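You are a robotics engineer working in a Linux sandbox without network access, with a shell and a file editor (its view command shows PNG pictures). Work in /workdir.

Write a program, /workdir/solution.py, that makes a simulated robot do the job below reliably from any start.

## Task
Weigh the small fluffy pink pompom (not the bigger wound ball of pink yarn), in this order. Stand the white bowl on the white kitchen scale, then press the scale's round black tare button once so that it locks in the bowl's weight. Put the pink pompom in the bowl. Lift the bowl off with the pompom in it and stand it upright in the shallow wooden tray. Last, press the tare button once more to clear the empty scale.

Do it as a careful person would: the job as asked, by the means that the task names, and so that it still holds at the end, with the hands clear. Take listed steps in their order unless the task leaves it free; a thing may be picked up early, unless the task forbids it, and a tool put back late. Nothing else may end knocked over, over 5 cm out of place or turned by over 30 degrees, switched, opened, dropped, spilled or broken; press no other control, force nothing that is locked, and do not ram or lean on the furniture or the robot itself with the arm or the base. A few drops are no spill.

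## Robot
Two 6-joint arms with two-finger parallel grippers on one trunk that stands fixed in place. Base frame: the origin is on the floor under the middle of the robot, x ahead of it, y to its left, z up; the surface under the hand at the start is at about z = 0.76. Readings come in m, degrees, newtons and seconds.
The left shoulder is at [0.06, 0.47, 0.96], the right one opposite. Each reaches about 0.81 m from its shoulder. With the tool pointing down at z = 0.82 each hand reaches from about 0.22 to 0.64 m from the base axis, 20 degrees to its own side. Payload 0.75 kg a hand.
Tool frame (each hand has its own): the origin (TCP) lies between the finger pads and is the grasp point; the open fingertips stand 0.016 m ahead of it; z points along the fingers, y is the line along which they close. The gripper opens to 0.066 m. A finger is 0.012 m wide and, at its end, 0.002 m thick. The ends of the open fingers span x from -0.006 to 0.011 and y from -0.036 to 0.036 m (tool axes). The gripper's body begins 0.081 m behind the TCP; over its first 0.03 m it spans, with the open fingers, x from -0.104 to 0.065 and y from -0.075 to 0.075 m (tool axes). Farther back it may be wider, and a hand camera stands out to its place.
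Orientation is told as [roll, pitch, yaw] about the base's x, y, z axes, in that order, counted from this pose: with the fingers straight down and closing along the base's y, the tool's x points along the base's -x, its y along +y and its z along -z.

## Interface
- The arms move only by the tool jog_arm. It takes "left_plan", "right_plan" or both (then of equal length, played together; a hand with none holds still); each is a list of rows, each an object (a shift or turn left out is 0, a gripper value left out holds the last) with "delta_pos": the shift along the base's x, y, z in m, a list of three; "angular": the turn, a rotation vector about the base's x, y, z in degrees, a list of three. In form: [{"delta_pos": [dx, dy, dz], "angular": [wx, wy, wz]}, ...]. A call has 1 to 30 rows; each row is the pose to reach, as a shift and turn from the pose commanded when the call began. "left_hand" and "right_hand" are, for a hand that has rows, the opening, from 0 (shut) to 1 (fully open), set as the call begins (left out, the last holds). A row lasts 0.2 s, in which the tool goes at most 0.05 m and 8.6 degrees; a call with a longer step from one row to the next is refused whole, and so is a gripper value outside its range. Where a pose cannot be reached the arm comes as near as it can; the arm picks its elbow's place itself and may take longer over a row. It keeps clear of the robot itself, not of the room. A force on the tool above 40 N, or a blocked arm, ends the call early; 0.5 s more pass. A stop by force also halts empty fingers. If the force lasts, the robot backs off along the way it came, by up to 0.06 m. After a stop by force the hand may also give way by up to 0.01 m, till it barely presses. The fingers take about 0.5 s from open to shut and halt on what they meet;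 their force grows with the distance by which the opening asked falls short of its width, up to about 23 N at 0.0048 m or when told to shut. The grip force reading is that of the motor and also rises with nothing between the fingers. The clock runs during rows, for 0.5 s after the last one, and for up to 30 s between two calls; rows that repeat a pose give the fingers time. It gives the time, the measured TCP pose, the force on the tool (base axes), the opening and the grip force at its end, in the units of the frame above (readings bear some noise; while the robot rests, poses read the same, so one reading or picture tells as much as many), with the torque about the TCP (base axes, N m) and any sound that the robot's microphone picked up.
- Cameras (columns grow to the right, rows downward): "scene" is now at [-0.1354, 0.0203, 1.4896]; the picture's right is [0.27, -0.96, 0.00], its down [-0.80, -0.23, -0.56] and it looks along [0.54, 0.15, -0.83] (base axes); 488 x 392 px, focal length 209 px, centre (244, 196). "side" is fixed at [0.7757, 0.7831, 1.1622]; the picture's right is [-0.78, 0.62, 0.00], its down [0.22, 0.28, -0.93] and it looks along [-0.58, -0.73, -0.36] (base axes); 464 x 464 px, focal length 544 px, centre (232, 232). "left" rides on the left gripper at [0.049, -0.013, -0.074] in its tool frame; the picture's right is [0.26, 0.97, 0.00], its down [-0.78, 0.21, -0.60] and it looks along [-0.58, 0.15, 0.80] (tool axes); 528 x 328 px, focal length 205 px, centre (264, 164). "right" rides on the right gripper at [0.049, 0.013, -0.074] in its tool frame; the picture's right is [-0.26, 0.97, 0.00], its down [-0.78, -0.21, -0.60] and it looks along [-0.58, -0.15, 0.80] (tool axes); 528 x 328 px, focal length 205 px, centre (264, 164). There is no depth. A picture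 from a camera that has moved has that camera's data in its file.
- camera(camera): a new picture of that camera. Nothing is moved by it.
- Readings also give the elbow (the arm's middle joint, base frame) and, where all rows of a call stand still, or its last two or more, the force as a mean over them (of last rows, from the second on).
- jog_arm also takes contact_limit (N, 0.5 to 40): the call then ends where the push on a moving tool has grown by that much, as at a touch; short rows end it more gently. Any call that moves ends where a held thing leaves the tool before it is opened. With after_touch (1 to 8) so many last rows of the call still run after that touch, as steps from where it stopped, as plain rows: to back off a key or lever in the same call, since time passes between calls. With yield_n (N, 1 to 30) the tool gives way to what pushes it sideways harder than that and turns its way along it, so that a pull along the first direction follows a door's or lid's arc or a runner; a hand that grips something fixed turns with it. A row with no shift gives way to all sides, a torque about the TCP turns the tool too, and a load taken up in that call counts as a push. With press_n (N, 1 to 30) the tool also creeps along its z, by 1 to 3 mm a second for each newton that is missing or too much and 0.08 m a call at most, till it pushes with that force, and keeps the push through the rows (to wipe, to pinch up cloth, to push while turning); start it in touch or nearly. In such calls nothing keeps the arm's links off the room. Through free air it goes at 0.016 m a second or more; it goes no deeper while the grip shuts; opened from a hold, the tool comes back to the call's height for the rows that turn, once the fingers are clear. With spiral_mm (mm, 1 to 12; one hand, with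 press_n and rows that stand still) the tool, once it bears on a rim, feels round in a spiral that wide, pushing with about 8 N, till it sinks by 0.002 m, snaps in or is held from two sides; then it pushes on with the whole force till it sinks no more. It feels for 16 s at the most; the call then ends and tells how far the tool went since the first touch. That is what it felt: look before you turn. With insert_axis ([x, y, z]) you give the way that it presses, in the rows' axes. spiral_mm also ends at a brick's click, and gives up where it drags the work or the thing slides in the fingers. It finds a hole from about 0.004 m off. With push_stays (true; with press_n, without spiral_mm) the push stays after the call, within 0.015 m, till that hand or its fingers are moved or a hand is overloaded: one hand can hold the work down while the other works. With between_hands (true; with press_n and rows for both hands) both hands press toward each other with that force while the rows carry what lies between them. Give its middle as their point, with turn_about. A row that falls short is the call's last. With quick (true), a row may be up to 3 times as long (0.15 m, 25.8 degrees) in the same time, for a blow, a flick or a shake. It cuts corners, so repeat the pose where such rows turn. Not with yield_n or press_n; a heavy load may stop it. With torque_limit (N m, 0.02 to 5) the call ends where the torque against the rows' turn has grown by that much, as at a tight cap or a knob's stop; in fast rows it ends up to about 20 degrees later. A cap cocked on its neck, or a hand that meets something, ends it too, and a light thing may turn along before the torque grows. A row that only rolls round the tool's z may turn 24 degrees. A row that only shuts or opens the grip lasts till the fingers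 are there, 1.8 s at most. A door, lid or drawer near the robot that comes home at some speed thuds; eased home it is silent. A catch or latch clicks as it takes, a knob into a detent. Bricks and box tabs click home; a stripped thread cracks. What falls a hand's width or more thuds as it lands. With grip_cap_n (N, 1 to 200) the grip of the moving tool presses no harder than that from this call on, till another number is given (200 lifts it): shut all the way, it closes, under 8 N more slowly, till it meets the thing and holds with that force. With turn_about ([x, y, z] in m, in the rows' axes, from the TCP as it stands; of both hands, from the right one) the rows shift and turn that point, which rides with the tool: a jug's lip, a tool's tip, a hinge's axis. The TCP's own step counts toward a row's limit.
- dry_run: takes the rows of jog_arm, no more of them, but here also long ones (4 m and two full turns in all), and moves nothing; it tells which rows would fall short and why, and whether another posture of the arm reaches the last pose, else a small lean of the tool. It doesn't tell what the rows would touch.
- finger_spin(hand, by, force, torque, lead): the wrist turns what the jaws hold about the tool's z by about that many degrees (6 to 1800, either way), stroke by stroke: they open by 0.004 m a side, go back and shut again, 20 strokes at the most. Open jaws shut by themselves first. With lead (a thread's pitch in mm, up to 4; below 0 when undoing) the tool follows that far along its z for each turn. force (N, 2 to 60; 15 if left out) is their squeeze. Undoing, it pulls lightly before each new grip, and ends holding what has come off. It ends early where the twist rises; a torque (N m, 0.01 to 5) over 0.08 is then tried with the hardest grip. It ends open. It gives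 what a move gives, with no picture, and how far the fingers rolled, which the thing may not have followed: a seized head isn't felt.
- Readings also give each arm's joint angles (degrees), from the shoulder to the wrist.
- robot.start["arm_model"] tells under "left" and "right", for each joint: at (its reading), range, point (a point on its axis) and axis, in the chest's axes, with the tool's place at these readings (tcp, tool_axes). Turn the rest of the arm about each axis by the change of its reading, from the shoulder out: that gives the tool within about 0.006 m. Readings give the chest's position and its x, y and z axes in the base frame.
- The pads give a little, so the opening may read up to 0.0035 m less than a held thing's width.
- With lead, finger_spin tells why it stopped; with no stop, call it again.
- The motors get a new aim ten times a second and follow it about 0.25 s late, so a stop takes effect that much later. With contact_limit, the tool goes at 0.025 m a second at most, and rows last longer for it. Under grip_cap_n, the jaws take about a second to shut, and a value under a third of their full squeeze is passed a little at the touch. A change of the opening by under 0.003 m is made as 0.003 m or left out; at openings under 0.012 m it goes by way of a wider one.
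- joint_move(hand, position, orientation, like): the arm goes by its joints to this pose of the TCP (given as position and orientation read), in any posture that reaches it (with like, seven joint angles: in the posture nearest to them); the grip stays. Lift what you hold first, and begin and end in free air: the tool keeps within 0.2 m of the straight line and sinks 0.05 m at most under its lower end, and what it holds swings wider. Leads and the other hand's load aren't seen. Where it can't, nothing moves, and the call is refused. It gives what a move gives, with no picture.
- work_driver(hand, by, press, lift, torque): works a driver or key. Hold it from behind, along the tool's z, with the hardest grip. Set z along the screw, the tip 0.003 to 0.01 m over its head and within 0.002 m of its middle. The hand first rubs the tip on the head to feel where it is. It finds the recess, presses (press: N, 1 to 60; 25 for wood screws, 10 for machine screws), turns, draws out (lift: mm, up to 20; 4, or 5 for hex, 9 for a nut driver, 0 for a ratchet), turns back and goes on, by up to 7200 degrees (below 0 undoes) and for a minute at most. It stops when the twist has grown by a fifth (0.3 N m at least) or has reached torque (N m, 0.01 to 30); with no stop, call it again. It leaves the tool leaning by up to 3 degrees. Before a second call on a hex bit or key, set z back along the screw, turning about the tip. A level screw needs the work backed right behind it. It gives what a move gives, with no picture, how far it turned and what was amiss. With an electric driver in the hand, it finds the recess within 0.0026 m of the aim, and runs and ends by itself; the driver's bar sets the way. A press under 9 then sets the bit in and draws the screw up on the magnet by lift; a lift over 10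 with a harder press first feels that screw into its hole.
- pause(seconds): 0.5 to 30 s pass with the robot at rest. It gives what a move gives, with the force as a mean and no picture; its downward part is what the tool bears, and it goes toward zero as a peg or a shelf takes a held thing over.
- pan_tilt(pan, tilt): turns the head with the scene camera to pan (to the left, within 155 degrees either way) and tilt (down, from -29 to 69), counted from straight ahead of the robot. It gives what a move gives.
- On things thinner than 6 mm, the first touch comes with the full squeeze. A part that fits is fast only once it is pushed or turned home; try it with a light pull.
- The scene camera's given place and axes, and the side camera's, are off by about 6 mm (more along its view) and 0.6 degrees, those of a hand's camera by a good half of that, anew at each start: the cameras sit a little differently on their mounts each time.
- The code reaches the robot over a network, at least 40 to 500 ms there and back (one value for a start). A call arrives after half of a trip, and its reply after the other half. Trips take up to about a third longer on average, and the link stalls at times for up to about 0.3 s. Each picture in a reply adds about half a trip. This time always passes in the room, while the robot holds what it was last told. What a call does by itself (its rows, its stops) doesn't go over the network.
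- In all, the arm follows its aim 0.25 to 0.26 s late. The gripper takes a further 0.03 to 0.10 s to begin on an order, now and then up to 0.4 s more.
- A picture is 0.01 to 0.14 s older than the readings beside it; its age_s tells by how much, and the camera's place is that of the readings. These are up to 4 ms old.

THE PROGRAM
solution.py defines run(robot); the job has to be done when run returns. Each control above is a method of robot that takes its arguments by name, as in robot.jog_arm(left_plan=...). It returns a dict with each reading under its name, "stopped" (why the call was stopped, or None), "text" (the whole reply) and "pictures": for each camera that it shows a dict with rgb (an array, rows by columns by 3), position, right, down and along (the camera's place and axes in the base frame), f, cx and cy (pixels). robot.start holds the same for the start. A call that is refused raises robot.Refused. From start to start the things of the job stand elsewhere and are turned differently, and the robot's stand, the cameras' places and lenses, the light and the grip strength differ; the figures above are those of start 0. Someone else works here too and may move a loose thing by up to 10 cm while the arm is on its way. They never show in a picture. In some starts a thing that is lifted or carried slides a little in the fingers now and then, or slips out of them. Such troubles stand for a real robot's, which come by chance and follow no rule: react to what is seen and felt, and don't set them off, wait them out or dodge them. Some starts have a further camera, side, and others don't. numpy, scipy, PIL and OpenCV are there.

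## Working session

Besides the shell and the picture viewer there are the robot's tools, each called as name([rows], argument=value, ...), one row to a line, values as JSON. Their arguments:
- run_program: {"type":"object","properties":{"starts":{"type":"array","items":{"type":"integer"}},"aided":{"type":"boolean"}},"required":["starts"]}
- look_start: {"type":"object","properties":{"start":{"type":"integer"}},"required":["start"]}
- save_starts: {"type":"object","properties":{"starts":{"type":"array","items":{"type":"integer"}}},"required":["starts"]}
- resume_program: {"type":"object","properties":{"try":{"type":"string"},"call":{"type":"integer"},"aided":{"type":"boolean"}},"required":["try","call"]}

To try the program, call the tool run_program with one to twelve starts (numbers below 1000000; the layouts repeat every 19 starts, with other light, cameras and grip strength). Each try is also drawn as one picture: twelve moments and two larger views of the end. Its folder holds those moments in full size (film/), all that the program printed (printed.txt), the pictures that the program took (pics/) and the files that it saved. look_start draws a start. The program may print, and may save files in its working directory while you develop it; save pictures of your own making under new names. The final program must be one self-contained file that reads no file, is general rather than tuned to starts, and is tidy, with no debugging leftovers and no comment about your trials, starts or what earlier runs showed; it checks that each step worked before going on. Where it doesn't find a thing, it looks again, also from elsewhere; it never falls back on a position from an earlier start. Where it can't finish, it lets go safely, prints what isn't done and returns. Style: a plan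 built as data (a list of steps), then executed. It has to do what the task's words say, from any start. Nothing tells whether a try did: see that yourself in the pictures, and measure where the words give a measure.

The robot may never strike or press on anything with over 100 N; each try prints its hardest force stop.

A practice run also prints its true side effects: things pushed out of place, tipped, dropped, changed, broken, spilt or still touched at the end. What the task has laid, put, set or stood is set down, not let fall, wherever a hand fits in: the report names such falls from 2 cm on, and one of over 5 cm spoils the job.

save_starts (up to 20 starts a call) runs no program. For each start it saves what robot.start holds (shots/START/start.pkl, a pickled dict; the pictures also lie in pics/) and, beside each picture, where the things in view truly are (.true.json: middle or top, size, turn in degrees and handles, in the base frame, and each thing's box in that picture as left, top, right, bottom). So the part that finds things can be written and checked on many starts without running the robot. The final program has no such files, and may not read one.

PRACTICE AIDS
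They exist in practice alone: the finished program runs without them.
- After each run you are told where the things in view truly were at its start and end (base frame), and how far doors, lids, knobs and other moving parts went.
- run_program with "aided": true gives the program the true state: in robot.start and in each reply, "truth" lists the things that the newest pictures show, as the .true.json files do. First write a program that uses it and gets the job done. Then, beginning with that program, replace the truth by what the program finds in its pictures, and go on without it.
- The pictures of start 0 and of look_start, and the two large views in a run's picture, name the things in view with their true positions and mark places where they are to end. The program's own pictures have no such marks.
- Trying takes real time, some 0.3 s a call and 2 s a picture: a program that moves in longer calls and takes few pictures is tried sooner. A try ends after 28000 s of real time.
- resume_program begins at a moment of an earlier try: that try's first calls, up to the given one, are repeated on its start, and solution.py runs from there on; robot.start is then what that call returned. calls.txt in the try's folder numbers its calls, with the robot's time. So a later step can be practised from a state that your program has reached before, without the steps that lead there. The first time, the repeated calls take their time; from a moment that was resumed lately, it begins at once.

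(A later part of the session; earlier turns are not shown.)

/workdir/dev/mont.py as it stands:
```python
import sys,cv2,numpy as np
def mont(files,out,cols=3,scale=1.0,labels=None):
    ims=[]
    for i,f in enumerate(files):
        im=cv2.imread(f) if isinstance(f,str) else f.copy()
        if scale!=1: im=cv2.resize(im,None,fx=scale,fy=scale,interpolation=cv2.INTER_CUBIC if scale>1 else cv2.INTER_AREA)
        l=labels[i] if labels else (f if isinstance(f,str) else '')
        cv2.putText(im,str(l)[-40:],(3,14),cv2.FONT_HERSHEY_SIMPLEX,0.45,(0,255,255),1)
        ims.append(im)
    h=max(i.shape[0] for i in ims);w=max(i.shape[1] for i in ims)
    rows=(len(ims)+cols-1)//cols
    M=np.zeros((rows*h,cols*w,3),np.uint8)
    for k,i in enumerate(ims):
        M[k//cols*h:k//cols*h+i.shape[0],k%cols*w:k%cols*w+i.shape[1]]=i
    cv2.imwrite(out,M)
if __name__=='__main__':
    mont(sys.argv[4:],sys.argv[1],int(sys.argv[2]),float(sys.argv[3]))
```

View /workdir/dev/m1.png

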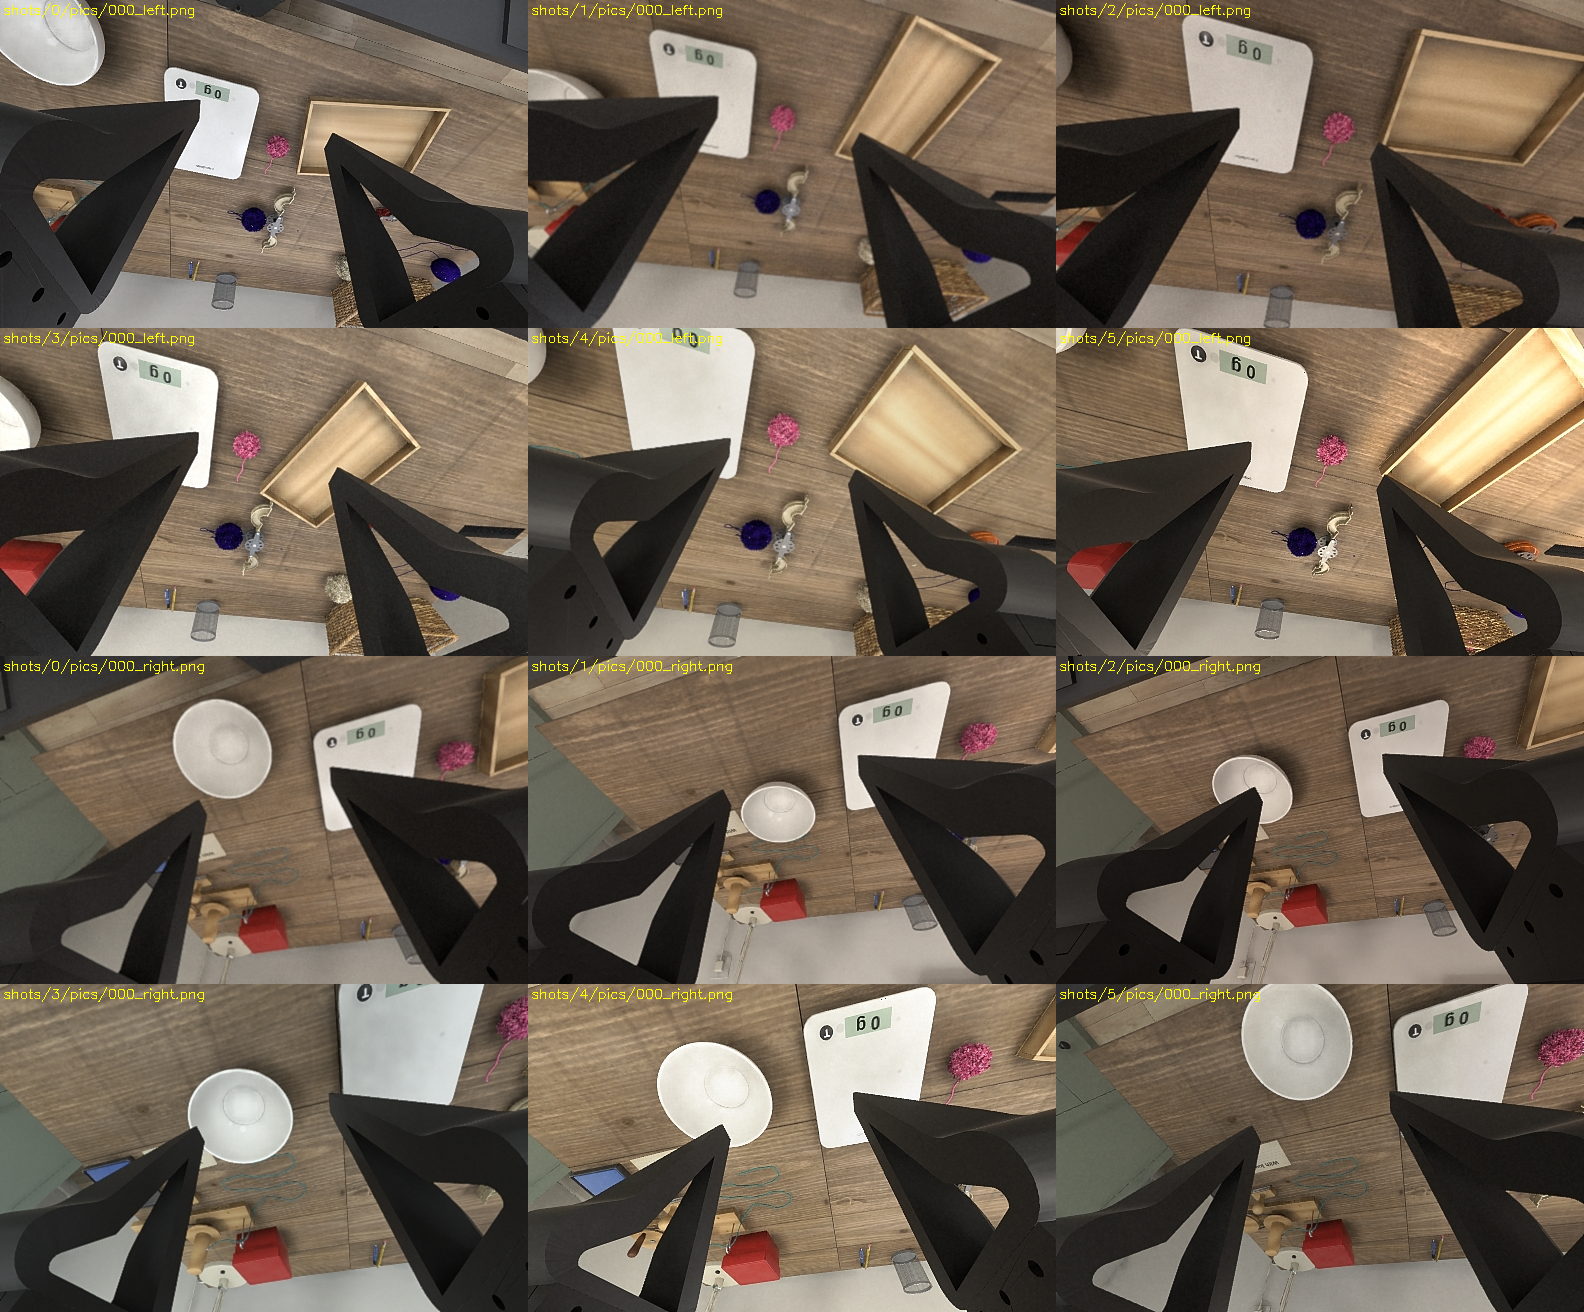

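View /workdir/dev/m2.png

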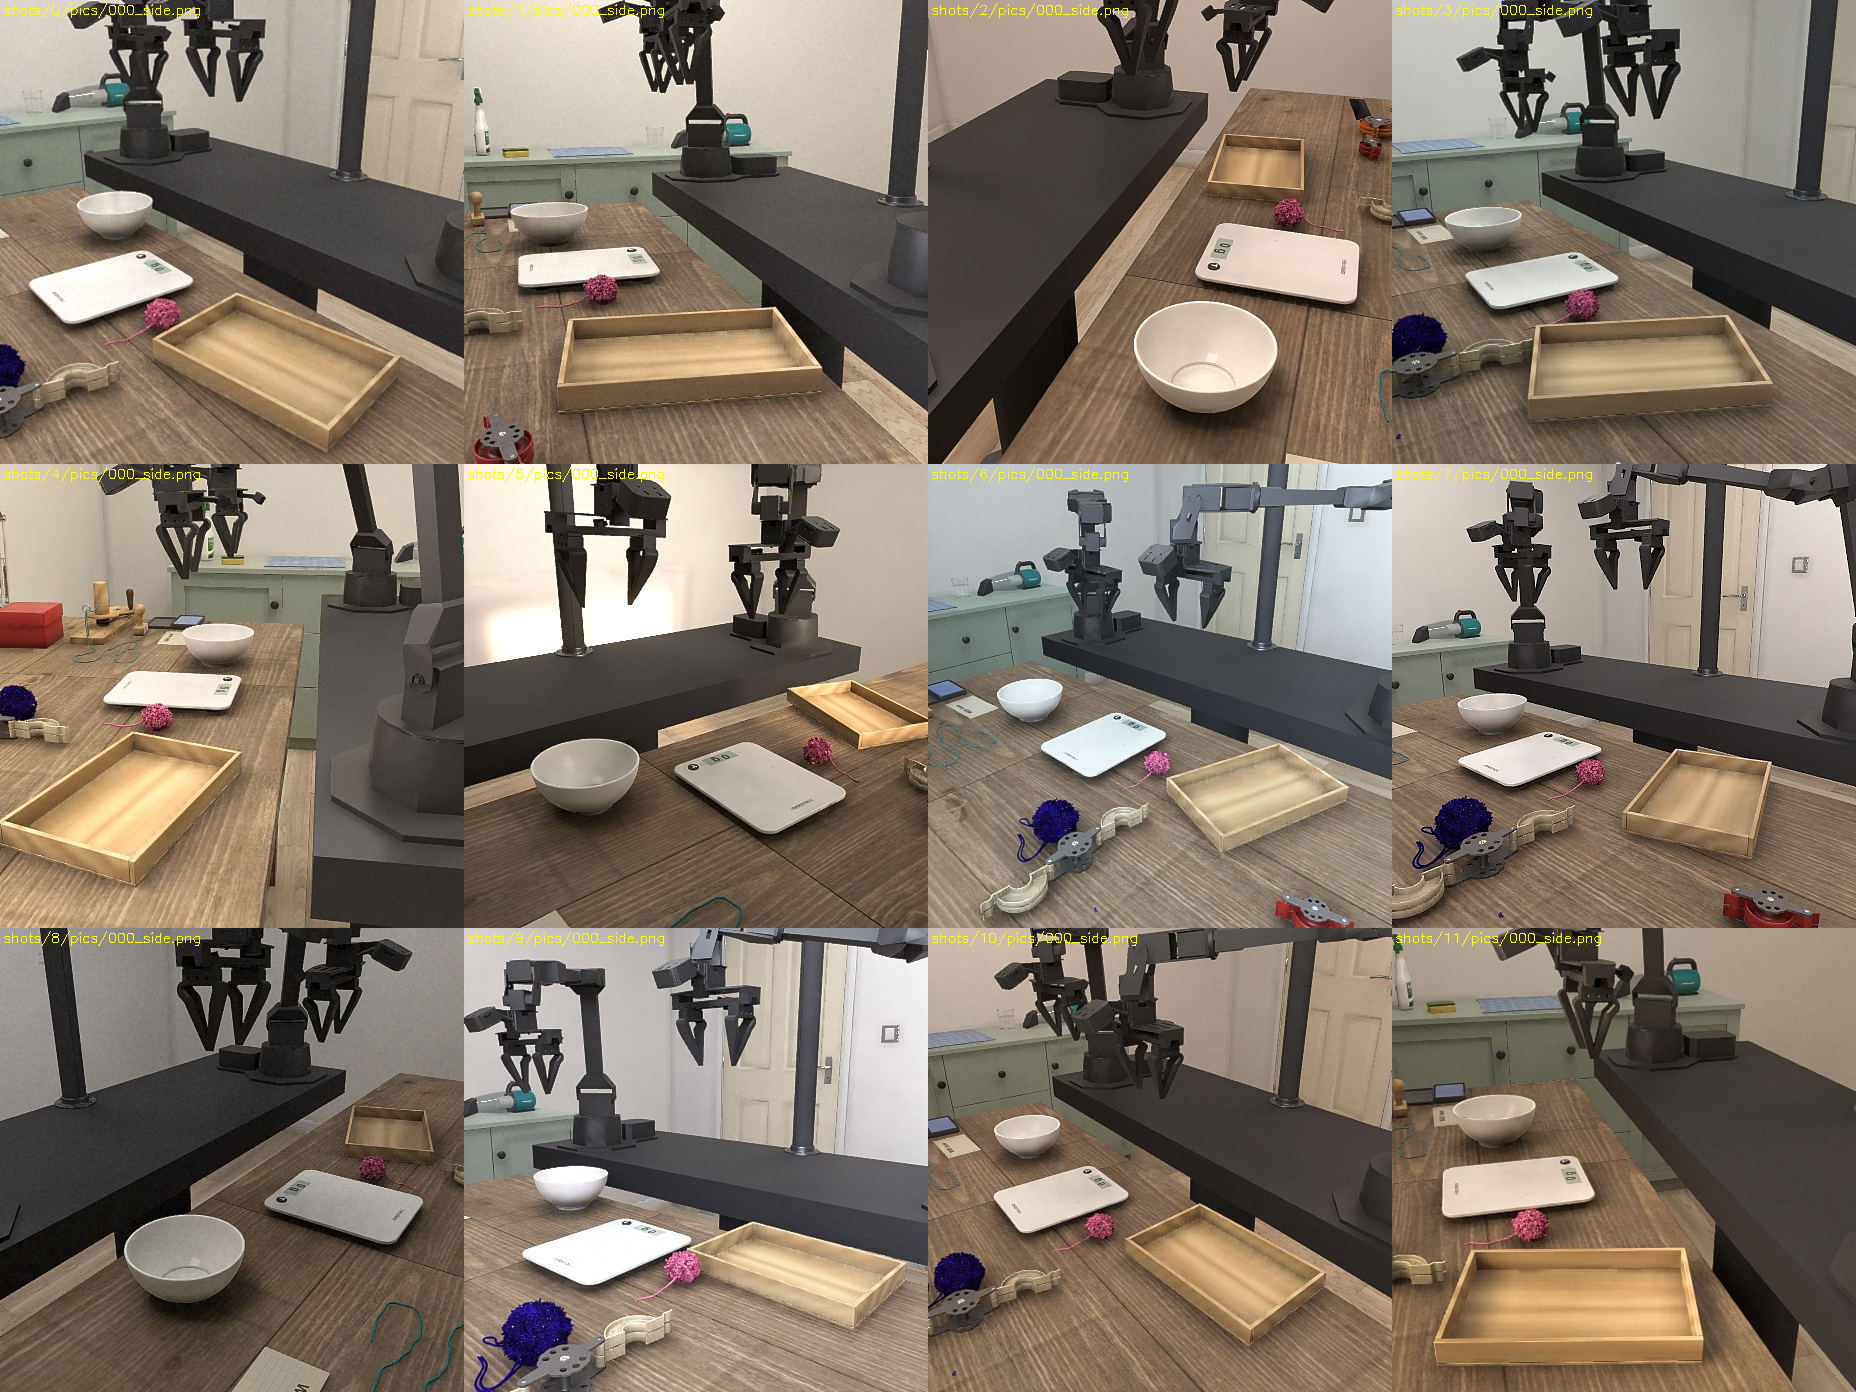

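```bash
cd /workdir; cat > solution.py <<'E'
import numpy as np, os, time
from scipy.spatial.transform import Rotation as Rot
D0=np.diag([-1.,1,-1])
def Rof(o): return Rot.from_euler('xyz',o,degrees=True).as_matrix()@D0
def run(robot):
    print(os.getcwd(), os.listdir('.'), [m for m in dir(robot) if not m.startswith('__')])
    st={'r':robot.start}
    def move(h,p,o=(0,0,0),grip=None,step=0.04,hold=0,**kw):
        r=st['r']
        d=np.array(p)-np.array(r[h+'_position'])
        w=Rot.from_matrix(Rof(o)@Rof(r[h+'_orientation']).T).as_rotvec(degrees=True)
        n=int(max(1,np.ceil(np.linalg.norm(d)/step),np.ceil(np.linalg.norm(w)/7)))
        rows=[{'delta_pos':list(map(float,d*k/n)),'angular':list(map(float,w*k/n))} for k in list(range(1,n+1))+[n]*hold]
        a={h+'_plan':rows}
        if grip is not None: a[h+'_hand']=grip
        t=time.time()
        r=robot.jog_arm(**a,**kw); st['r']=r
        print(h,np.round(p,3),o,'->',np.round(np.array(r[h+'_position'])-p,4),r[h+'_orientation'],r[h+'_ft_force'],r[h+'_width'],r[h+'_joint angles'],r['stopped'],list(r['pictures']),r['time_s'],round(time.time()-t,1))
        return r
    r=move('left',[0.30,0.35,1.0])
    print(r['text']); print(r.keys())
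    r=move('right',[0.36,0.05,1.0])
    r=robot.camera(camera='right'); print(r.keys(), r['text'])
    r=move('right',[0.36,0.05,1.0])
    r=move('right',[0.36,0.05,0.92])
    r=move('right',[0.36,0.05,0.92])
    r=robot.pause(seconds=1.0); st['r']=r; print(r['text'])
    r=move('right',[0.344,-0.005,0.88],grip=0.0)
    r=move('right',[0.344,-0.005,0.88],hold=2)
    r=move('right',[0.344,-0.005,0.83])
    r=move('right',[0.344,-0.005,0.83])
    robot.camera(camera='side')
    r=move('right',[0.344,-0.005,0.95],grip=1.0)
    r=move('right',[0.302,-0.25,0.95])
    r=move('right',[0.302,-0.25,0.90])
    r=move('right',[0.302,-0.25,0.87])
    r=move('right',[0.302,-0.35,1.0])
    r=move('left',[0.40,0.197,0.95])
    r=move('left',[0.424,0.197,0.86])
    r=move('left',[0.33,0.368,1.0])
    r=robot.pan_tilt(pan=0,tilt=55); print(r['text'],list(r['pictures']))
    r=robot.camera(camera='scene')
E
```

```text
(no output)
```

run_program(starts=[0], aided=true)

```text
start 0: the program ran to its end; ended at 29 s after 22 calls; force stops 0; side effects: none; picture: runs/002_start0/film.png
truly, at the start (base frame, m): cereal bowl middle [0.302, -0.178, 0.794], turned -94.0 degrees; kitchen scale pan top [0.448, 0.05, 0.778], turned -90.0 degrees; kitchen scale tare button middle [0.344, -0.005, 0.779], slid to -0.0 (shut 0.0, open 0.002); pompom middle [0.424, 0.197, 0.78]; bowl top [0.302, -0.178, 0.768], turned -94.0 degrees; wooden tray top [0.369, 0.368, 0.763], turned 101.0 degrees; kitchen scale middle [0.43, 0.05, 0.769], turned -90.0 degrees; pompom tie middle [0.479, 0.197, 0.764]; wooden tray middle [0.369, 0.368, 0.775], turned 101.0 degrees
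truly, at the end (base frame, m): cereal bowl middle [0.302, -0.178, 0.794], turned -94.0 degrees; kitchen scale pan top [0.448, 0.05, 0.778], turned -90.0 degrees; kitchen scale tare button middle [0.344, -0.005, 0.779], slid to -0.0 (shut 0.0, open 0.002); pompom middle [0.424, 0.197, 0.78]; bowl top [0.302, -0.178, 0.768], turned -94.0 degrees; wooden tray top [0.369, 0.368, 0.763], turned 101.0 degrees; wooden tray middle [0.369, 0.368, 0.775], turned 101.0 degrees; pompom tie middle [0.479, 0.197, 0.764]; index card middle [0.525, -0.355, 0.761], turned -87.0 degrees; cream second upper arch middle [0.589, 0.26, 0.781], turned to 168.0 degrees (shut 0.0, open 180.0); red first upper arch middle [0.544, 0.555, 0.782], turned to 0.0 degrees (shut 0.0, open 180.0); cream second lower arch middle [0.589, 0.26, 0.772], turned to 168.0 degrees (shut 0.0, open 180.0); pompom maker half middle [0.55, 0.56, 0.785], turned -78.0 degrees; red first lower arch middle [0.544, 0.555, 0.771], turned to 0.0 degrees (shut 0.0, open 180.0); ink pad middle [0.565, -0.5, 0.768], turned -90.0 degrees; rubber stamp middle [0.63, -0.395, 0.798], turned -84.0 degrees
truly, parts that move: kitchen scale tare button slides from 0 (shut) to 2 (open) mm: -0 at the start, -0 to -0 on the way, -0 at the end; cream second upper arch turns from 0 (shut) to 180 (open) degrees: 168 at the start, 168 to 168 on the way, 168 at the end; cream second lower arch turns from 0 (shut) to 180 (open) degrees: 168 at the start, 168 to 168 on the way, 168 at the end; red first upper arch turns from 0 (shut) to 180 (open) degrees: 0 at the start, 0 to 0 on the way, 0 at the end; red first lower arch turns from 0 (shut) to 180 (open) degrees: 0 at the start, 0 to 0 on the way, 0 at the end; cream first upper arch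 turns from 0 (shut) to 180 (open) degrees: 172 at the start, 172 to 172 on the way, 172 at the end
) -> [-0.001   0.0001 -0.0019] [-0.1, 0.0, -0.2] [9.3, 16.5, -3.3] 0.0 [58.7, 43.7, 0.0, 57.4, 0.0, 79.0, 58.8] None [] 11.7 1.1
right [ 0.344 -0.005  0.83 ] (0, 0, 0) -> [0.0024 0.0019 0.0253] [2.1, -1.3, -0.1] [2.4, 5.7, 3.7] 0.0 [58.5, 43.7, 0.0, 61.9, 0.1, 72.0, 58.5] None [] 12.8 1.4
right [ 0.344 -0.005  0.83 ] (0, 0, 0) -> [ 0.0002 -0.0016  0.0001] [0.2, -0.1, 0.2] [-1.5, -3.6, 4.0] 0.0 [58.4, 46.3, 0.0, 62.0, 0.1, 71.5, 58.2] None [] 13.8 0.9
right [ 0.344 -0.005  0.95 ] (0, 0, 0) -> [ 0.0021  0.0023 -0.0226] [-1.9, 1.1, -0.1] [-3.8, -6.2, -7.3] 0.066 [58.5, 45.5, 0.0, 44.7, 0.0, 92.1, 58.6] None [] 15.7 2.1
right [ 0.302 -0.25   0.95 ] (0, 0, 0) -> [0.0009 0.0028 0.0154] [1.1, 0.1, 0.2] [10.2, 10.0, 1.9] 0.066 [42.0, -3.0, 0.0, 112.0, 0.9, 70.4, 41.5] None [] 17.9 2.6
right [ 0.302 -0.25   0.9  ] (0, 0, 0) -> [ 0.     -0.0019  0.0113] [1.3, -1.3, -0.1] [1.3, -0.8, 6.0] 0.066 [42.0, -0.1, 0.0, 119.9, 0.1, 58.3, 41.9] None [] 19.1 1.5
right [ 0.302 -0.25   0.87 ] (0, 0, 0) -> [ 0.0001 -0.001   0.    ] [0.0, 0.0, -0.1] [1.8, 0.1, 7.3] 0.066 [42.1, 5.6, 0.0, 121.9, 0.1, 52.5, 42.1] None [] 20.2 1.4
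right [ 0.302 -0.35   1.   ] (0, 0, 0) -> [-0.0037  0.0042 -0.0128] [-0.8, 1.7, -0.1] [1.0, 2.4, -8.1] 0.066 [27.4, -13.9, 0.0, 119.1, 0.1, 76.7, 27.5] None [] 22.0 2.2
left [0.4   0.197 0.95 ] (0, 0, 0) -> [-0.0036  0.0047 -0.0015] [-0.2, -0.6, 0.1] [-12.2, 10.5, -2.9] 0.066 [38.7, 16.1, 0.0, 90.1, -0.2, 73.3, 38.7] None [] 23.8 2.0
left [0.424 0.197 0.86 ] (0, 0, 0) -> [-0.0001 -0.0057  0.0047] [0.1, -0.3, -0.3] [-3.4, 1.5, 3.4] 0.066 [37.6, 27.2, 0.0, 89.6, -0.2, 63.0, 37.3] None [] 25.1 1.8
left [0.33  0.368 1.   ] (0, 0, 0) -> [ 0.0086 -0.0015 -0.0065] [0.0, 0.4, 0.0] [13.5, -6.2, 0.9] 0.066 [20.3, -9.8, 0.0, 113.7, 0.1, 76.5, 20.2] None [] 27.3 2.0
time_s: 28.7
left_position: [0.3377, 0.3679, 0.9938]
left_orientation: [0.1, 0.6, 0.0]
left_ft_force: [11.9, -4.5, 0.0]
left_torque: [-0.05, -0.42, -0.01]
left_width: 0.066
left_finger_force: 0.0
left_joint angles: [20.1, -9.9, 0.0, 113.8, 0.1, 76.7, 20.0]
left_elbow: [0.067, 0.468, 1.266]
right_position: [0.2992, -0.347, 0.9902]
right_orientation: [-0.7, 1.5, -0.2]
right_ft_force: [3.4, 2.2, -4.8]
right_torque: [0.15, -0.24, -0.06]
right_width: 0.066
right_finger_force: 0.1
right_joint angles: [27.1, -14.1, 0.0, 118.7, 0.1, 77.0, 27.3]
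right_elbow: [0.046, -0.4769, 1.265]
chest position: [-0.0001, -0.0002, 0.96]
chest axes: [[1.0, 0.0, 0.0], [0.0, 1.0, 0.0], [0.0, 0.0, 1.0]]
head pan, tilt: [0.0, 55.0] []
```

```bash
cd /workdir; ls -R runs/002_start0 | head -60; cat runs/002_start0/printed.txt | head -80; cat runs/002_start0/calls.txt | cut -c1-200
```

```text
runs/002_start0:
calls.txt
film
film.png
pics
printed.txt
solution.py

runs/002_start0/film:
00_0s.png
01_6s.png
02_6s.png
03_12s.png
04_12s.png
05_18s.png
06_18s.png
07_24s.png
08_24s.png
09_29s.png
10_29s.png
11_29s.png

runs/002_start0/pics:
000_left.json
000_left.png
000_right.json
000_right.png
000_scene.json
000_scene.png
000_side.json
000_side.png
003_right.json
003_right.png
014_side.json
014_side.png
026_scene.json
026_scene.png
/workdir/runs/002_start0 ['.link', 'solution.py', 'printed.txt', 'pics'] ['Refused', '_answer', '_n', 'start']
left [0.3  0.35 1.  ] (0, 0, 0) -> [-0.0006 -0.0009  0.0031] [0.0, 0.9, 0.0] [12.6, -5.9, 4.9] 0.066 [26.6, -15.5, 0.0, 117.4, 0.4, 78.9, 26.4] None [] 1.9 1.7
time_s: 1.9
left_position: [0.2994, 0.3491, 1.0031]
left_orientation: [0.0, 0.9, 0.0]
left_ft_force: [12.6, -5.9, 4.9]
left_torque: [0.26, 0.34, 0.01]
left_width: 0.066
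left_finger_force: 0.0
left_joint angles: [26.6, -15.5, 0.0, 117.4, 0.4, 78.9, 26.4]
left_elbow: [0.0399, 0.48, 1.2649]
right_position: [0.2743, -0.0944, 1.0653]
right_orientation: [-0.5, 0.3, 0.1]
right_ft_force: [-0.4, -0.8, -0.7]
right_torque: [-0.13, 0.1, 0.06]
right_width: 0.066
right_finger_force: 0.0
right_joint angles: [60.3, 15.2, 0.0, 68.9, 0.0, 96.5, 60.1]
right_elbow: [0.1271, -0.3518, 1.234]
left joints allow a turn about the tool's z of: [200.0, -150.0]
chest position: [-0.0001, -0.0002, 0.96]
chest axes: [[1.0, 0.0, 0.0], [0.0, 1.0, 0.0], [0.0, 0.0, 1.0]]
head pan, tilt: [15.8, 56.0]
dict_keys(['stopped', 'text', 'time_s', 'left_position', 'left_orientation', 'left_ft_force', 'left_torque', 'left_width', 'left_finger_force', 'left_joint angles', 'left_elbow', 'right_position', 'right_orientation', 'right_ft_force', 'right_torque', 'right_width', 'right_finger_force', 'right_joint angles', 'right_elbow', "left joints allow a turn about the tool's z of", 'chest position', 'chest axes', 'head pan, tilt', 'truth', 'pictures'])
right [0.36 0.05 1.  ] (0, 0, 0) -> [-0.0276 -0.046   0.023 ] [0.1, -0.1, 0.2] [-3.3, -5.2, 0.9] 0.066 [60.1, 52.2, 0.0, 13.0, 0.0, 114.6, 59.9] None [] 3.6 1.5
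dict_keys(['stopped', 'text', 'taken', 'truth', 'pictures']) taken
right [0.36 0.05 1.  ] (0, 0, 0) -> [-0.0276 -0.0461  0.0226] [0.1, -0.1, 0.2] [-2.6, -5.0, 1.3] 0.066 [60.1, 52.5, 0.0, 12.5, 0.0, 114.9, 59.9] None [] 4.9 1.0
right [0.36 0.05 0.92] (0, 0, 0) -> [-0.0181 -0.0298  0.0574] [0.0, 0.0, 0.2] [-3.0, -3.6, 3.8] 0.066 [60.1, 56.9, 0.0, 13.0, 0.0, 110.2, 59.9] None [] 6.1 1.1
right [0.36 0.05 0.92] (0, 0, 0) -> [-0.0157 -0.0257  0.0486] [0.4, -0.2, 0.2] [-2.1, -3.1, 3.9] 0.066 [60.1, 57.5, 0.0, 13.5, 0.0, 108.6, 59.9] None [] 7.1 1.1
time_s: 8.8
left_position: [0.2984, 0.3505, 1.0017]
left_orientation: [-0.3, 0.9, 0.1]
left_ft_force: [8.0, -5.7, 1.5]
left_mean force: [9.43, -5.41, 2.28]
left_torque: [0.17, 0.27, 0.03]
left_width: 0.066
left_finger_force: 0.2
left_joint angles: [26.1, -15.7, 0.0, 117.9, 0.7, 78.6, 26.1]
left_elbow: [0.0381, 0.4809, 1.2651]
right_position: [0.3444, 0.0243, 0.9682]
right_orientation: [0.4, -0.2, 0.2]
right_ft_force: [-2.3, -2.5, 3.7]
right_mean force: [-1.6, -2.13, 3.89]
right_torque: [-0.29, 0.2, -0.04]
right_width: 0.066
right_finger_force: 0.0
right_joint angles: [60.1, 57.6, 0.0, 13.5, 0.0, 108.5, 59.9]
right_elbow: [0.202, -0.2228, 1.071]
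chest position: [-0.0001, -0.0002, 0.96]
chest axes: [[1.0, 0.0, 0.0], [0.0, 1.0, 0.0], [0.0, 0.0, 1.0]]
head pan, tilt: [15.8, 56.0]
right [ 0.344 -0.005  0.88 ] (0, 0, 0) -> [-0.0026 -0.0025 -0.0216] [-2.1, 1.3, -0.2] [14.3, 24.5, -3.0] 0.0 [58.7, 46.1, 0.0, 56.8, 0.1, 79.5, 58.8] None [] 10.3 1.9
right [ 0.344 -0.005  0.88 ] (0, 0, 0) -> [-0.001   0.0001 -0.0019] [-0.1, 0.0, -0.2] [9.3, 16.5, -3.3] 0.0 [58.7, 43.7, 0.0, 57.4, 0.0, 79.0, 58.8] None [] 11.7 1.1
right [ 0.344 -0.005  0.83 ] (0, 0, 0) -> [0.0024 0.0019 0.0253] [2.1, -1.3, -0.1] [2.4, 5.7, 3.7] 0.0 [58.5, 43.7, 0.0, 61.9, 0.1, 72.0, 58.5] None [] 12.8 1.4
right [ 0.344 -0.005  0.83 ] (0, 0, 0) -> [ 0.0002 -0.0016  0.0001] [0.2, -0.1, 0.2] [-1.5, -3.6, 4.0] 0.0 [58.4, 46.3, 0.0, 62.0, 0.1, 71.5, 58.2] None [] 13.8 0.9
right [ 0.344 -0.005  0.95 ] (0, 0, 0) -> [ 0.0021  0.0023 -0.0226] [-1.9, 1.1, -0.1] [-3.8, -6.2, -7.3] 0.066 [58.5, 45.5, 0.0, 44.7, 0.0, 92.1, 58.6] None [] 15.7 2.1
right [ 0.302 -0.25   0.95 ] (0, 0, 0) -> [0.0009 0.0028 0.0154] [1.1, 0.1, 0.2] [10.2, 10.0, 1.9] 0.066 [42.0, -3.0, 0.0, 112.0, 0.9, 70.4, 41.5] None [] 17.9 2.6
right [ 0.302 -0.25   0.9  ] (0, 0, 0) -> [ 0.     -0.0019  0.0113] [1.3, -1.3, -0.1] [1.3, -0.8, 6.0] 0.066 [42.0, -0.1, 0.0, 119.9, 0.1, 58.3, 41.9] None [] 19.1 1.5
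right [ 0.302 -0.25   0.87 ] (0, 0, 0) -> [ 0.0001 -0.001   0.    ] [0.0, 0.0, -0.1] [1.8, 0.1, 7.3] 0.066 [42.1, 5.6, 0.0, 121.9, 0.1, 52.5, 42.1] None [] 20.2 1.4
right [ 0.302 -0.35   1.   ] (0, 0, 0) -> [-0.0037  0.0042 -0.0128] [-0.8, 1.7, -0.1] [1.0, 2.4, -8.1] 0.066 [27.4, -13.9, 0.0, 119.1, 0.1, 76.7, 27.5] None [] 22.0 2.2
left [0.4   0.197 0.95 ] (0, 0, 0) -> [-0.0036  0.0047 -0.0015] [-0.2, -0.6, 0.1] [-12.2, 10.5, -2.9] 0.066 [38.7, 16.1, 0.0, 90.1, -0.2, 73.3, 38.7] None [] 23.8 2.0
left [0.424 0.197 0.86 ] (0, 0, 0) -> [-0.0001 -0.0057  0.0047] [0.1, -0.3, -0.3] [-3.4, 1.5, 3.4] 0.066 [37.6, 27.2, 0.0, 89.6, -0.2, 63.0, 37.3] None [] 25.1 1.8
left [0.33  0.368 1.   ] (0, 0, 0) -> [ 0.0086 -0.0015 -0.0065] [0.0, 0.4, 0.0] [13.5, -6.2, 0.9] 0.066 [20.3, -9.8, 0.0, 113.7, 0.1, 76.5, 20.2] None [] 27.3 2.0
time_s: 28.7
left_position: [0.3377, 0.3679, 0.9938]
left_orientation: [0.1, 0.6, 0.0]
left_ft_force: [11.9, -4.5, 0.0]
left_torque: [-0.05, -0.42, -0.01]
left_width: 0.066
left_finger_force: 0.0
left_joint angles: [20.1, -9.9, 0.0, 113.8, 0.1, 76.7, 20.0]
left_elbow: [0.067, 0.468, 1.266]
right_position: [0.2992, -0.347, 0.9902]
right_orientation: [-0.7, 1.5, -0.2]
right_ft_force: [3.4, 2.2, -4.8]
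right_torque: [0.15, -0.24, -0.06]
right_width: 0.066
right_finger_force: 0.1
right_joint angles: [27.1, -14.1, 0.0, 118.7, 0.1, 77.0, 27.3]
right_elbow: [0.046, -0.4769, 1.265]
1 1.9 s jog_arm
2 3.6 s jog_arm
3 3.9 s camera
4 4.9 s jog_arm
5 6.1 s jog_arm
6 7.1 s jog_arm
7 8.8 s pause
8 10.3 s jog_arm
9 11.7 s jog_arm
10 12.8 s jog_arm
11 13.8 s jog_arm
12 14.1 s camera
13 15.7 s jog_arm
14 17.9 s jog_arm
15 19.1 s jog_arm
16 20.2 s jog_arm
17 22.0 s jog_arm
18 23.8 s jog_arm
19 25.1 s jog_arm
20 27.3 s jog_arm
21 28.7 s pan_tilt
22 28.9 s camera
```

View /workdir/runs/002_start0/film.png

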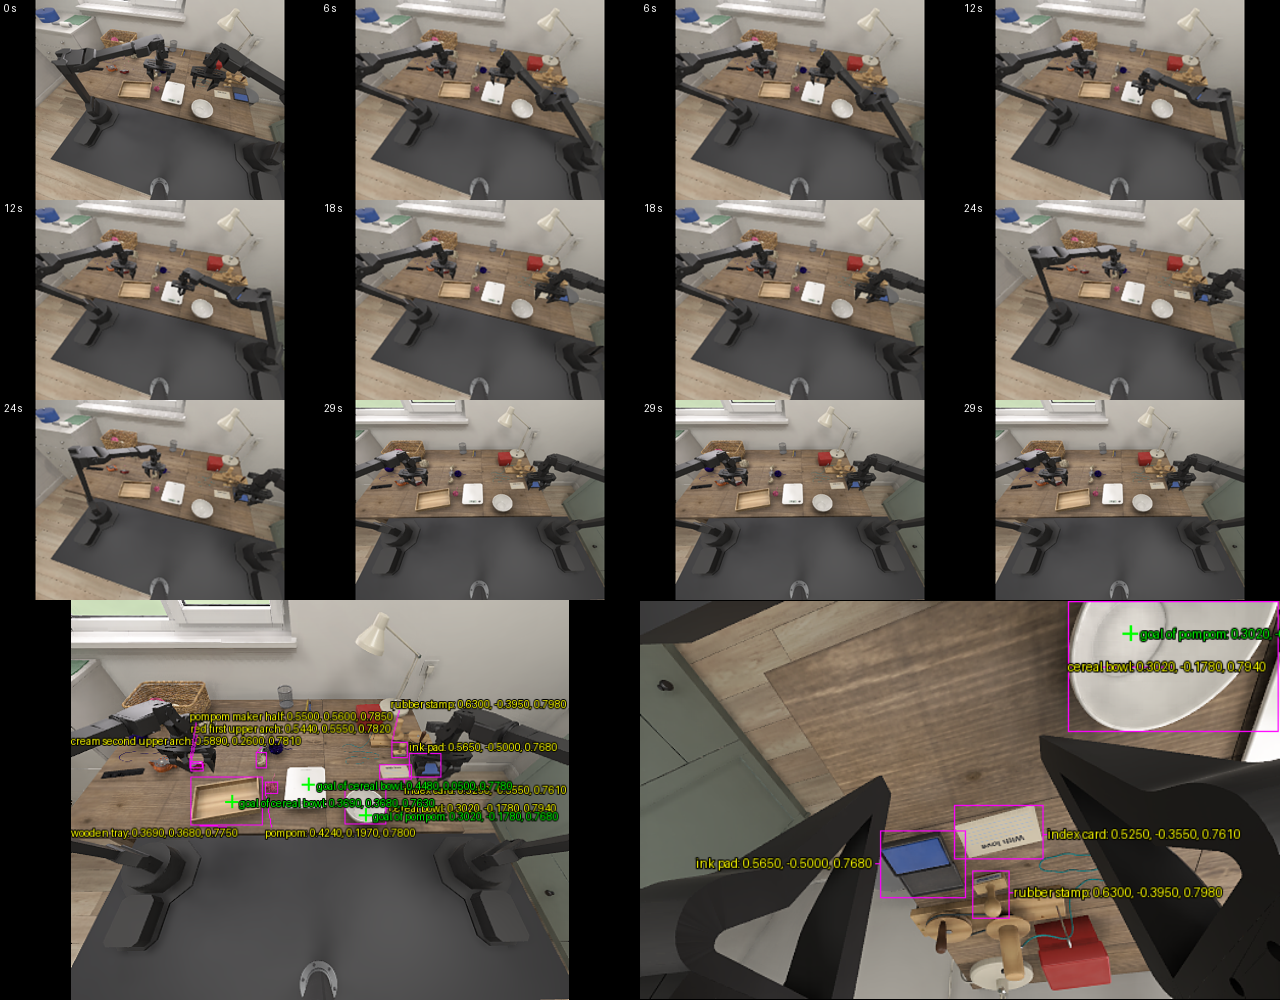

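```bash
cd /workdir; python3 dev/mont.py dev/m1.png 2 1.6 runs/002_start0/pics/003_right.png runs/002_start0/pics/014_side.png runs/002_start0/pics/026_scene.png shots/2/pics/000_side.png; cat runs/002_start0/pics/003_right.json; cat runs/002_start0/pics/026_scene.json
```

```text
{"position": [0.2843, 0.0161, 1.096], "right": [0.2503, 0.9682, 0.0026], "down": [0.7758, -0.2021, 0.5977], "along": [0.5793, -0.1476, -0.8017], "f": 204.7, "cx": 264.0, "cy": 164.0, "age_s": 0.111}{"position": [-0.1316, 0.0, 1.4908], "right": [0.0003, -1.0, 0.0], "down": [-0.8195, -0.0002, -0.5731], "along": [0.5731, 0.0002, -0.8195], "f": 209.0, "cx": 244.0, "cy": 196.0, "age_s": 0.112}
```

View /workdir/dev/m1.png

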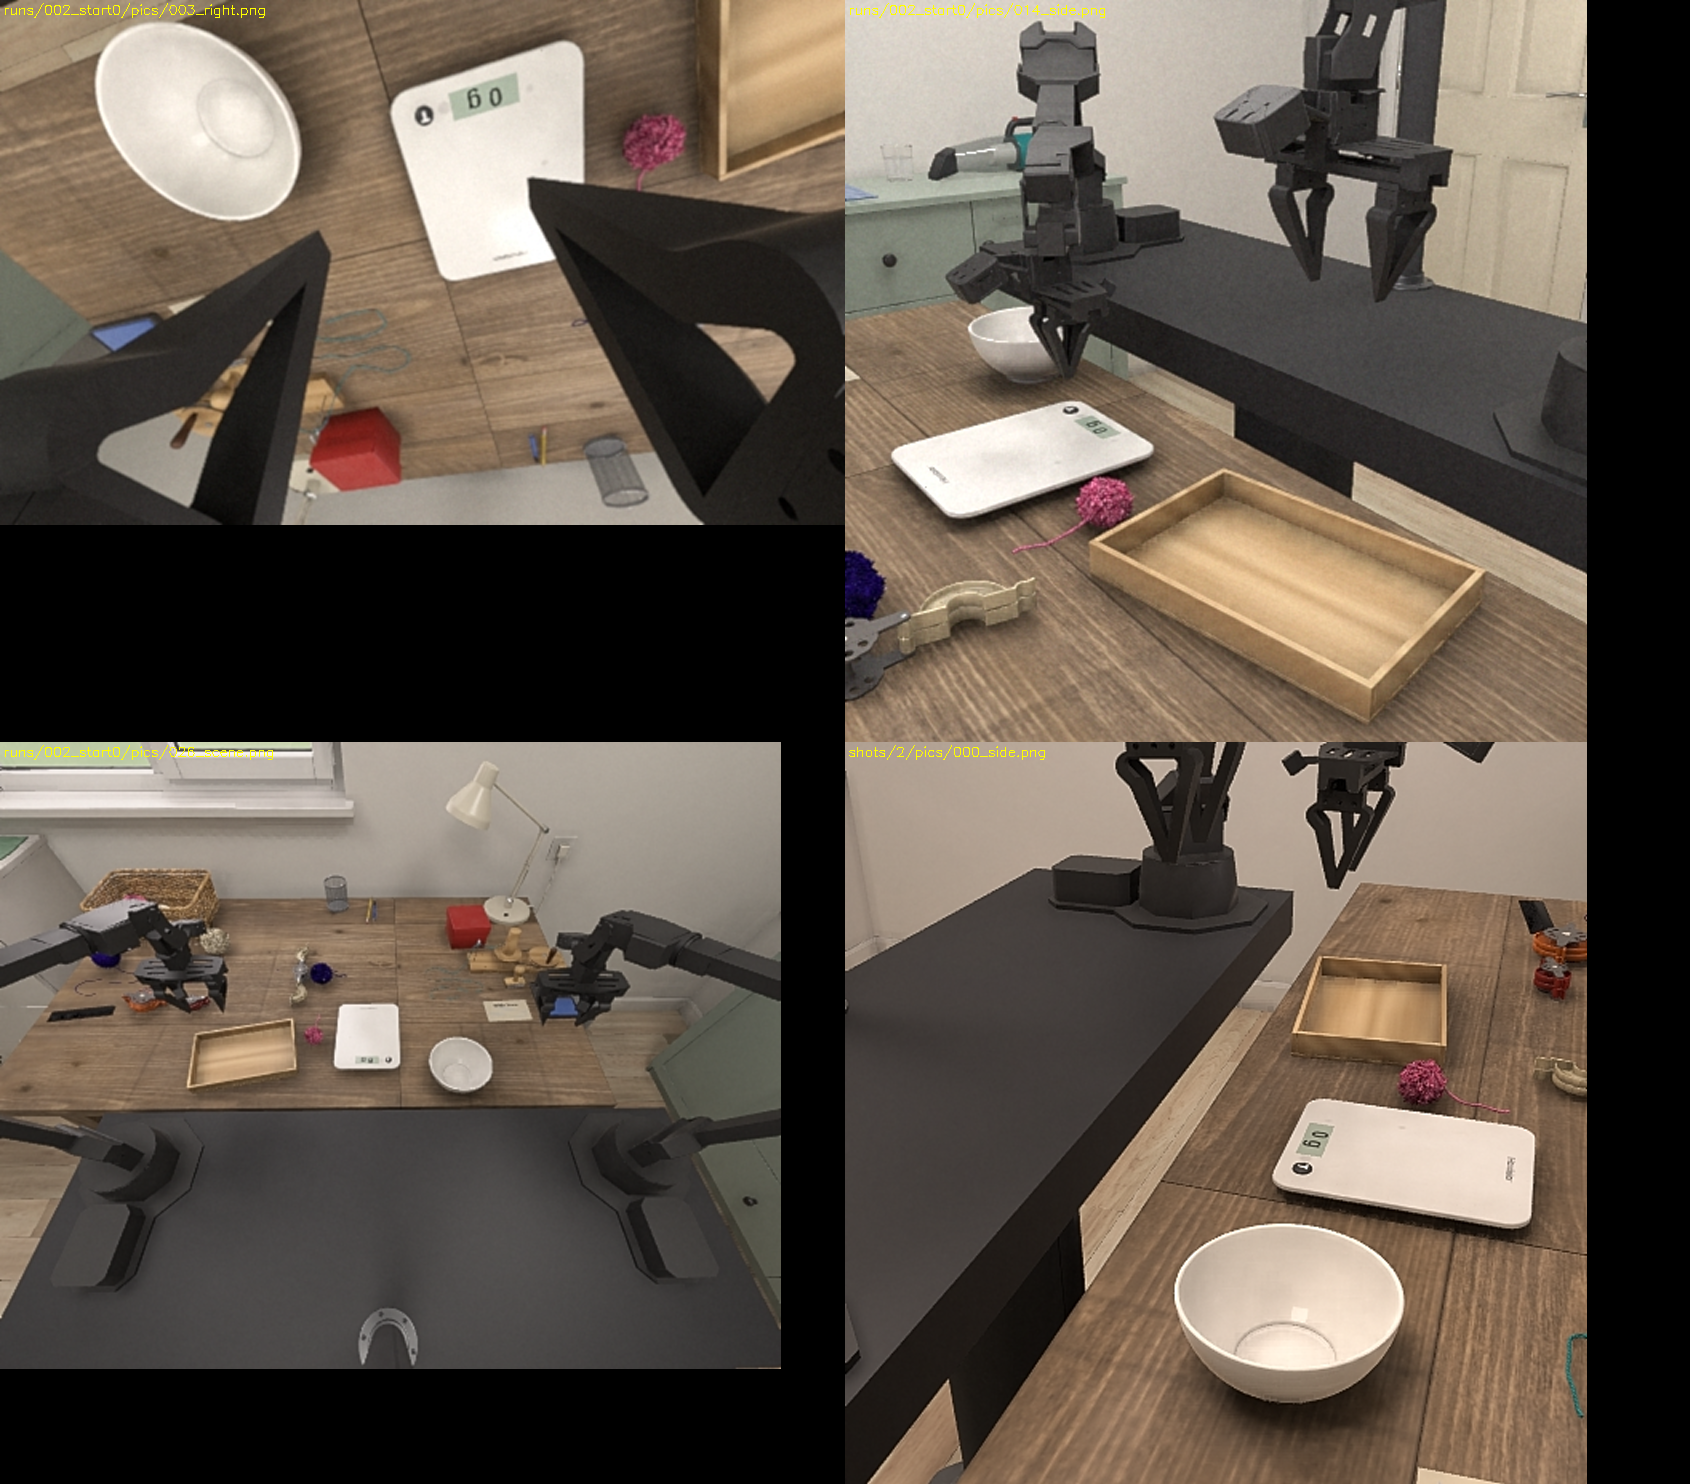

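```bash
cd /workdir; cat > dev/lib.py <<'E'
import pickle,json,glob,sys,numpy as np,cv2
from scipy.spatial.transform import Rotation as Rot
sys.path.insert(0,'/workdir/dev')
from mont import mont
def load(s):
    d=pickle.load(open(f'/workdir/shots/{s}/start.pkl','rb'))
    th=[]
    for f in sorted(glob.glob(f'/workdir/shots/{s}/pics/*.true.json')): th+=json.load(open(f))['things']
    return d,tr(th)
def tr(th):
    T={}
    for t in th:
        if t['name']=='pompom' and t['top_z']-t['centre'][2]>0.026: continue
        if 'centre' in t: T[t['name']]=t
    return T
def proj(p,X):
    R=np.array([p['right'],p['down'],p['along']]); c=(np.asarray(X)-p['position'])@R.T
    return np.stack([p['cx']+p['f']*c[...,0]/c[...,2],p['cy']+p['f']*c[...,1]/c[...,2]],-1)
def Rz(d): return Rot.from_euler('z',d,degrees=True).as_matrix()
def circ(c,r,n=60):
    a=np.linspace(0,2*np.pi,n); return np.array(c)+np.stack([r*np.cos(a),r*np.sin(a),0*a],1)
def rect(c,w,h,yaw,z):
    P=np.array([[-w/2,-h/2,0],[w/2,-h/2,0],[w/2,h/2,0],[-w/2,h/2,0],[-w/2,-h/2,0]])@Rz(yaw).T+[c[0],c[1],z]
    return np.concatenate([np.linspace(P[i],P[i+1],10) for i in range(4)])
def models(T):
    o=[]
    if 'cereal bowl' in T:
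        b=T['cereal bowl']; o.append(circ([*b['centre'][:2],b['foot_top_z'][1]],0.075))
    if 'kitchen scale' in T:
        s=T['kitchen scale']; o.append(rect(s['centre'],.17,.22,s['yaw'],.778))
    if 'kitchen scale tare button' in T: o.append(circ(T['kitchen scale tare button']['handles'][0],0.01))
    if 'wooden tray' in T:
        s=T['wooden tray']; o.append(rect(s['centre'],.26,.17,s['yaw'],.79))
    if 'pompom' in T: o.append(circ(T['pompom']['centre'],0.02))
    return o
def draw(p,curves,k=2,col=(0,255,0),im=None):
    if im is None: im=cv2.resize(p['rgb'][...,::-1],None,fx=k,fy=k,interpolation=cv2.INTER_CUBIC)
    for c in curves:
        c=np.asarray(c); c=c[((c-p['position'])@np.array(p['along']))>0.01]
        if len(c)<2: continue
        u=proj(p,c)*k-0.5
        cv2.polylines(im,[np.round(np.clip(u,-1e4,1e4)*16).astype(np.int32)],False,col,1,cv2.LINE_AA,4)
    return im
def runpic(path):
    p=json.load(open(path.replace('.png','.json')))
    p={k:(np.array(v) if isinstance(v,list) else v) for k,v in p.items()}
    p['rgb']=cv2.imread(path)[...,::-1].copy(); return p
E
cat > dev/ov.py <<'E'
from lib import *
ims=[]
for s in range(6):
    d,T=load(s)
    for c in ('left','right'): ims.append(draw(d['pictures'][c],models(T),1))
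    ims.append(draw(d['pictures']['scene'],models(T),2)[200:528,250:778])
mont(ims,'/workdir/dev/m1.png',3)
E
python3 dev/ov.py
```

```text
(no output)
```

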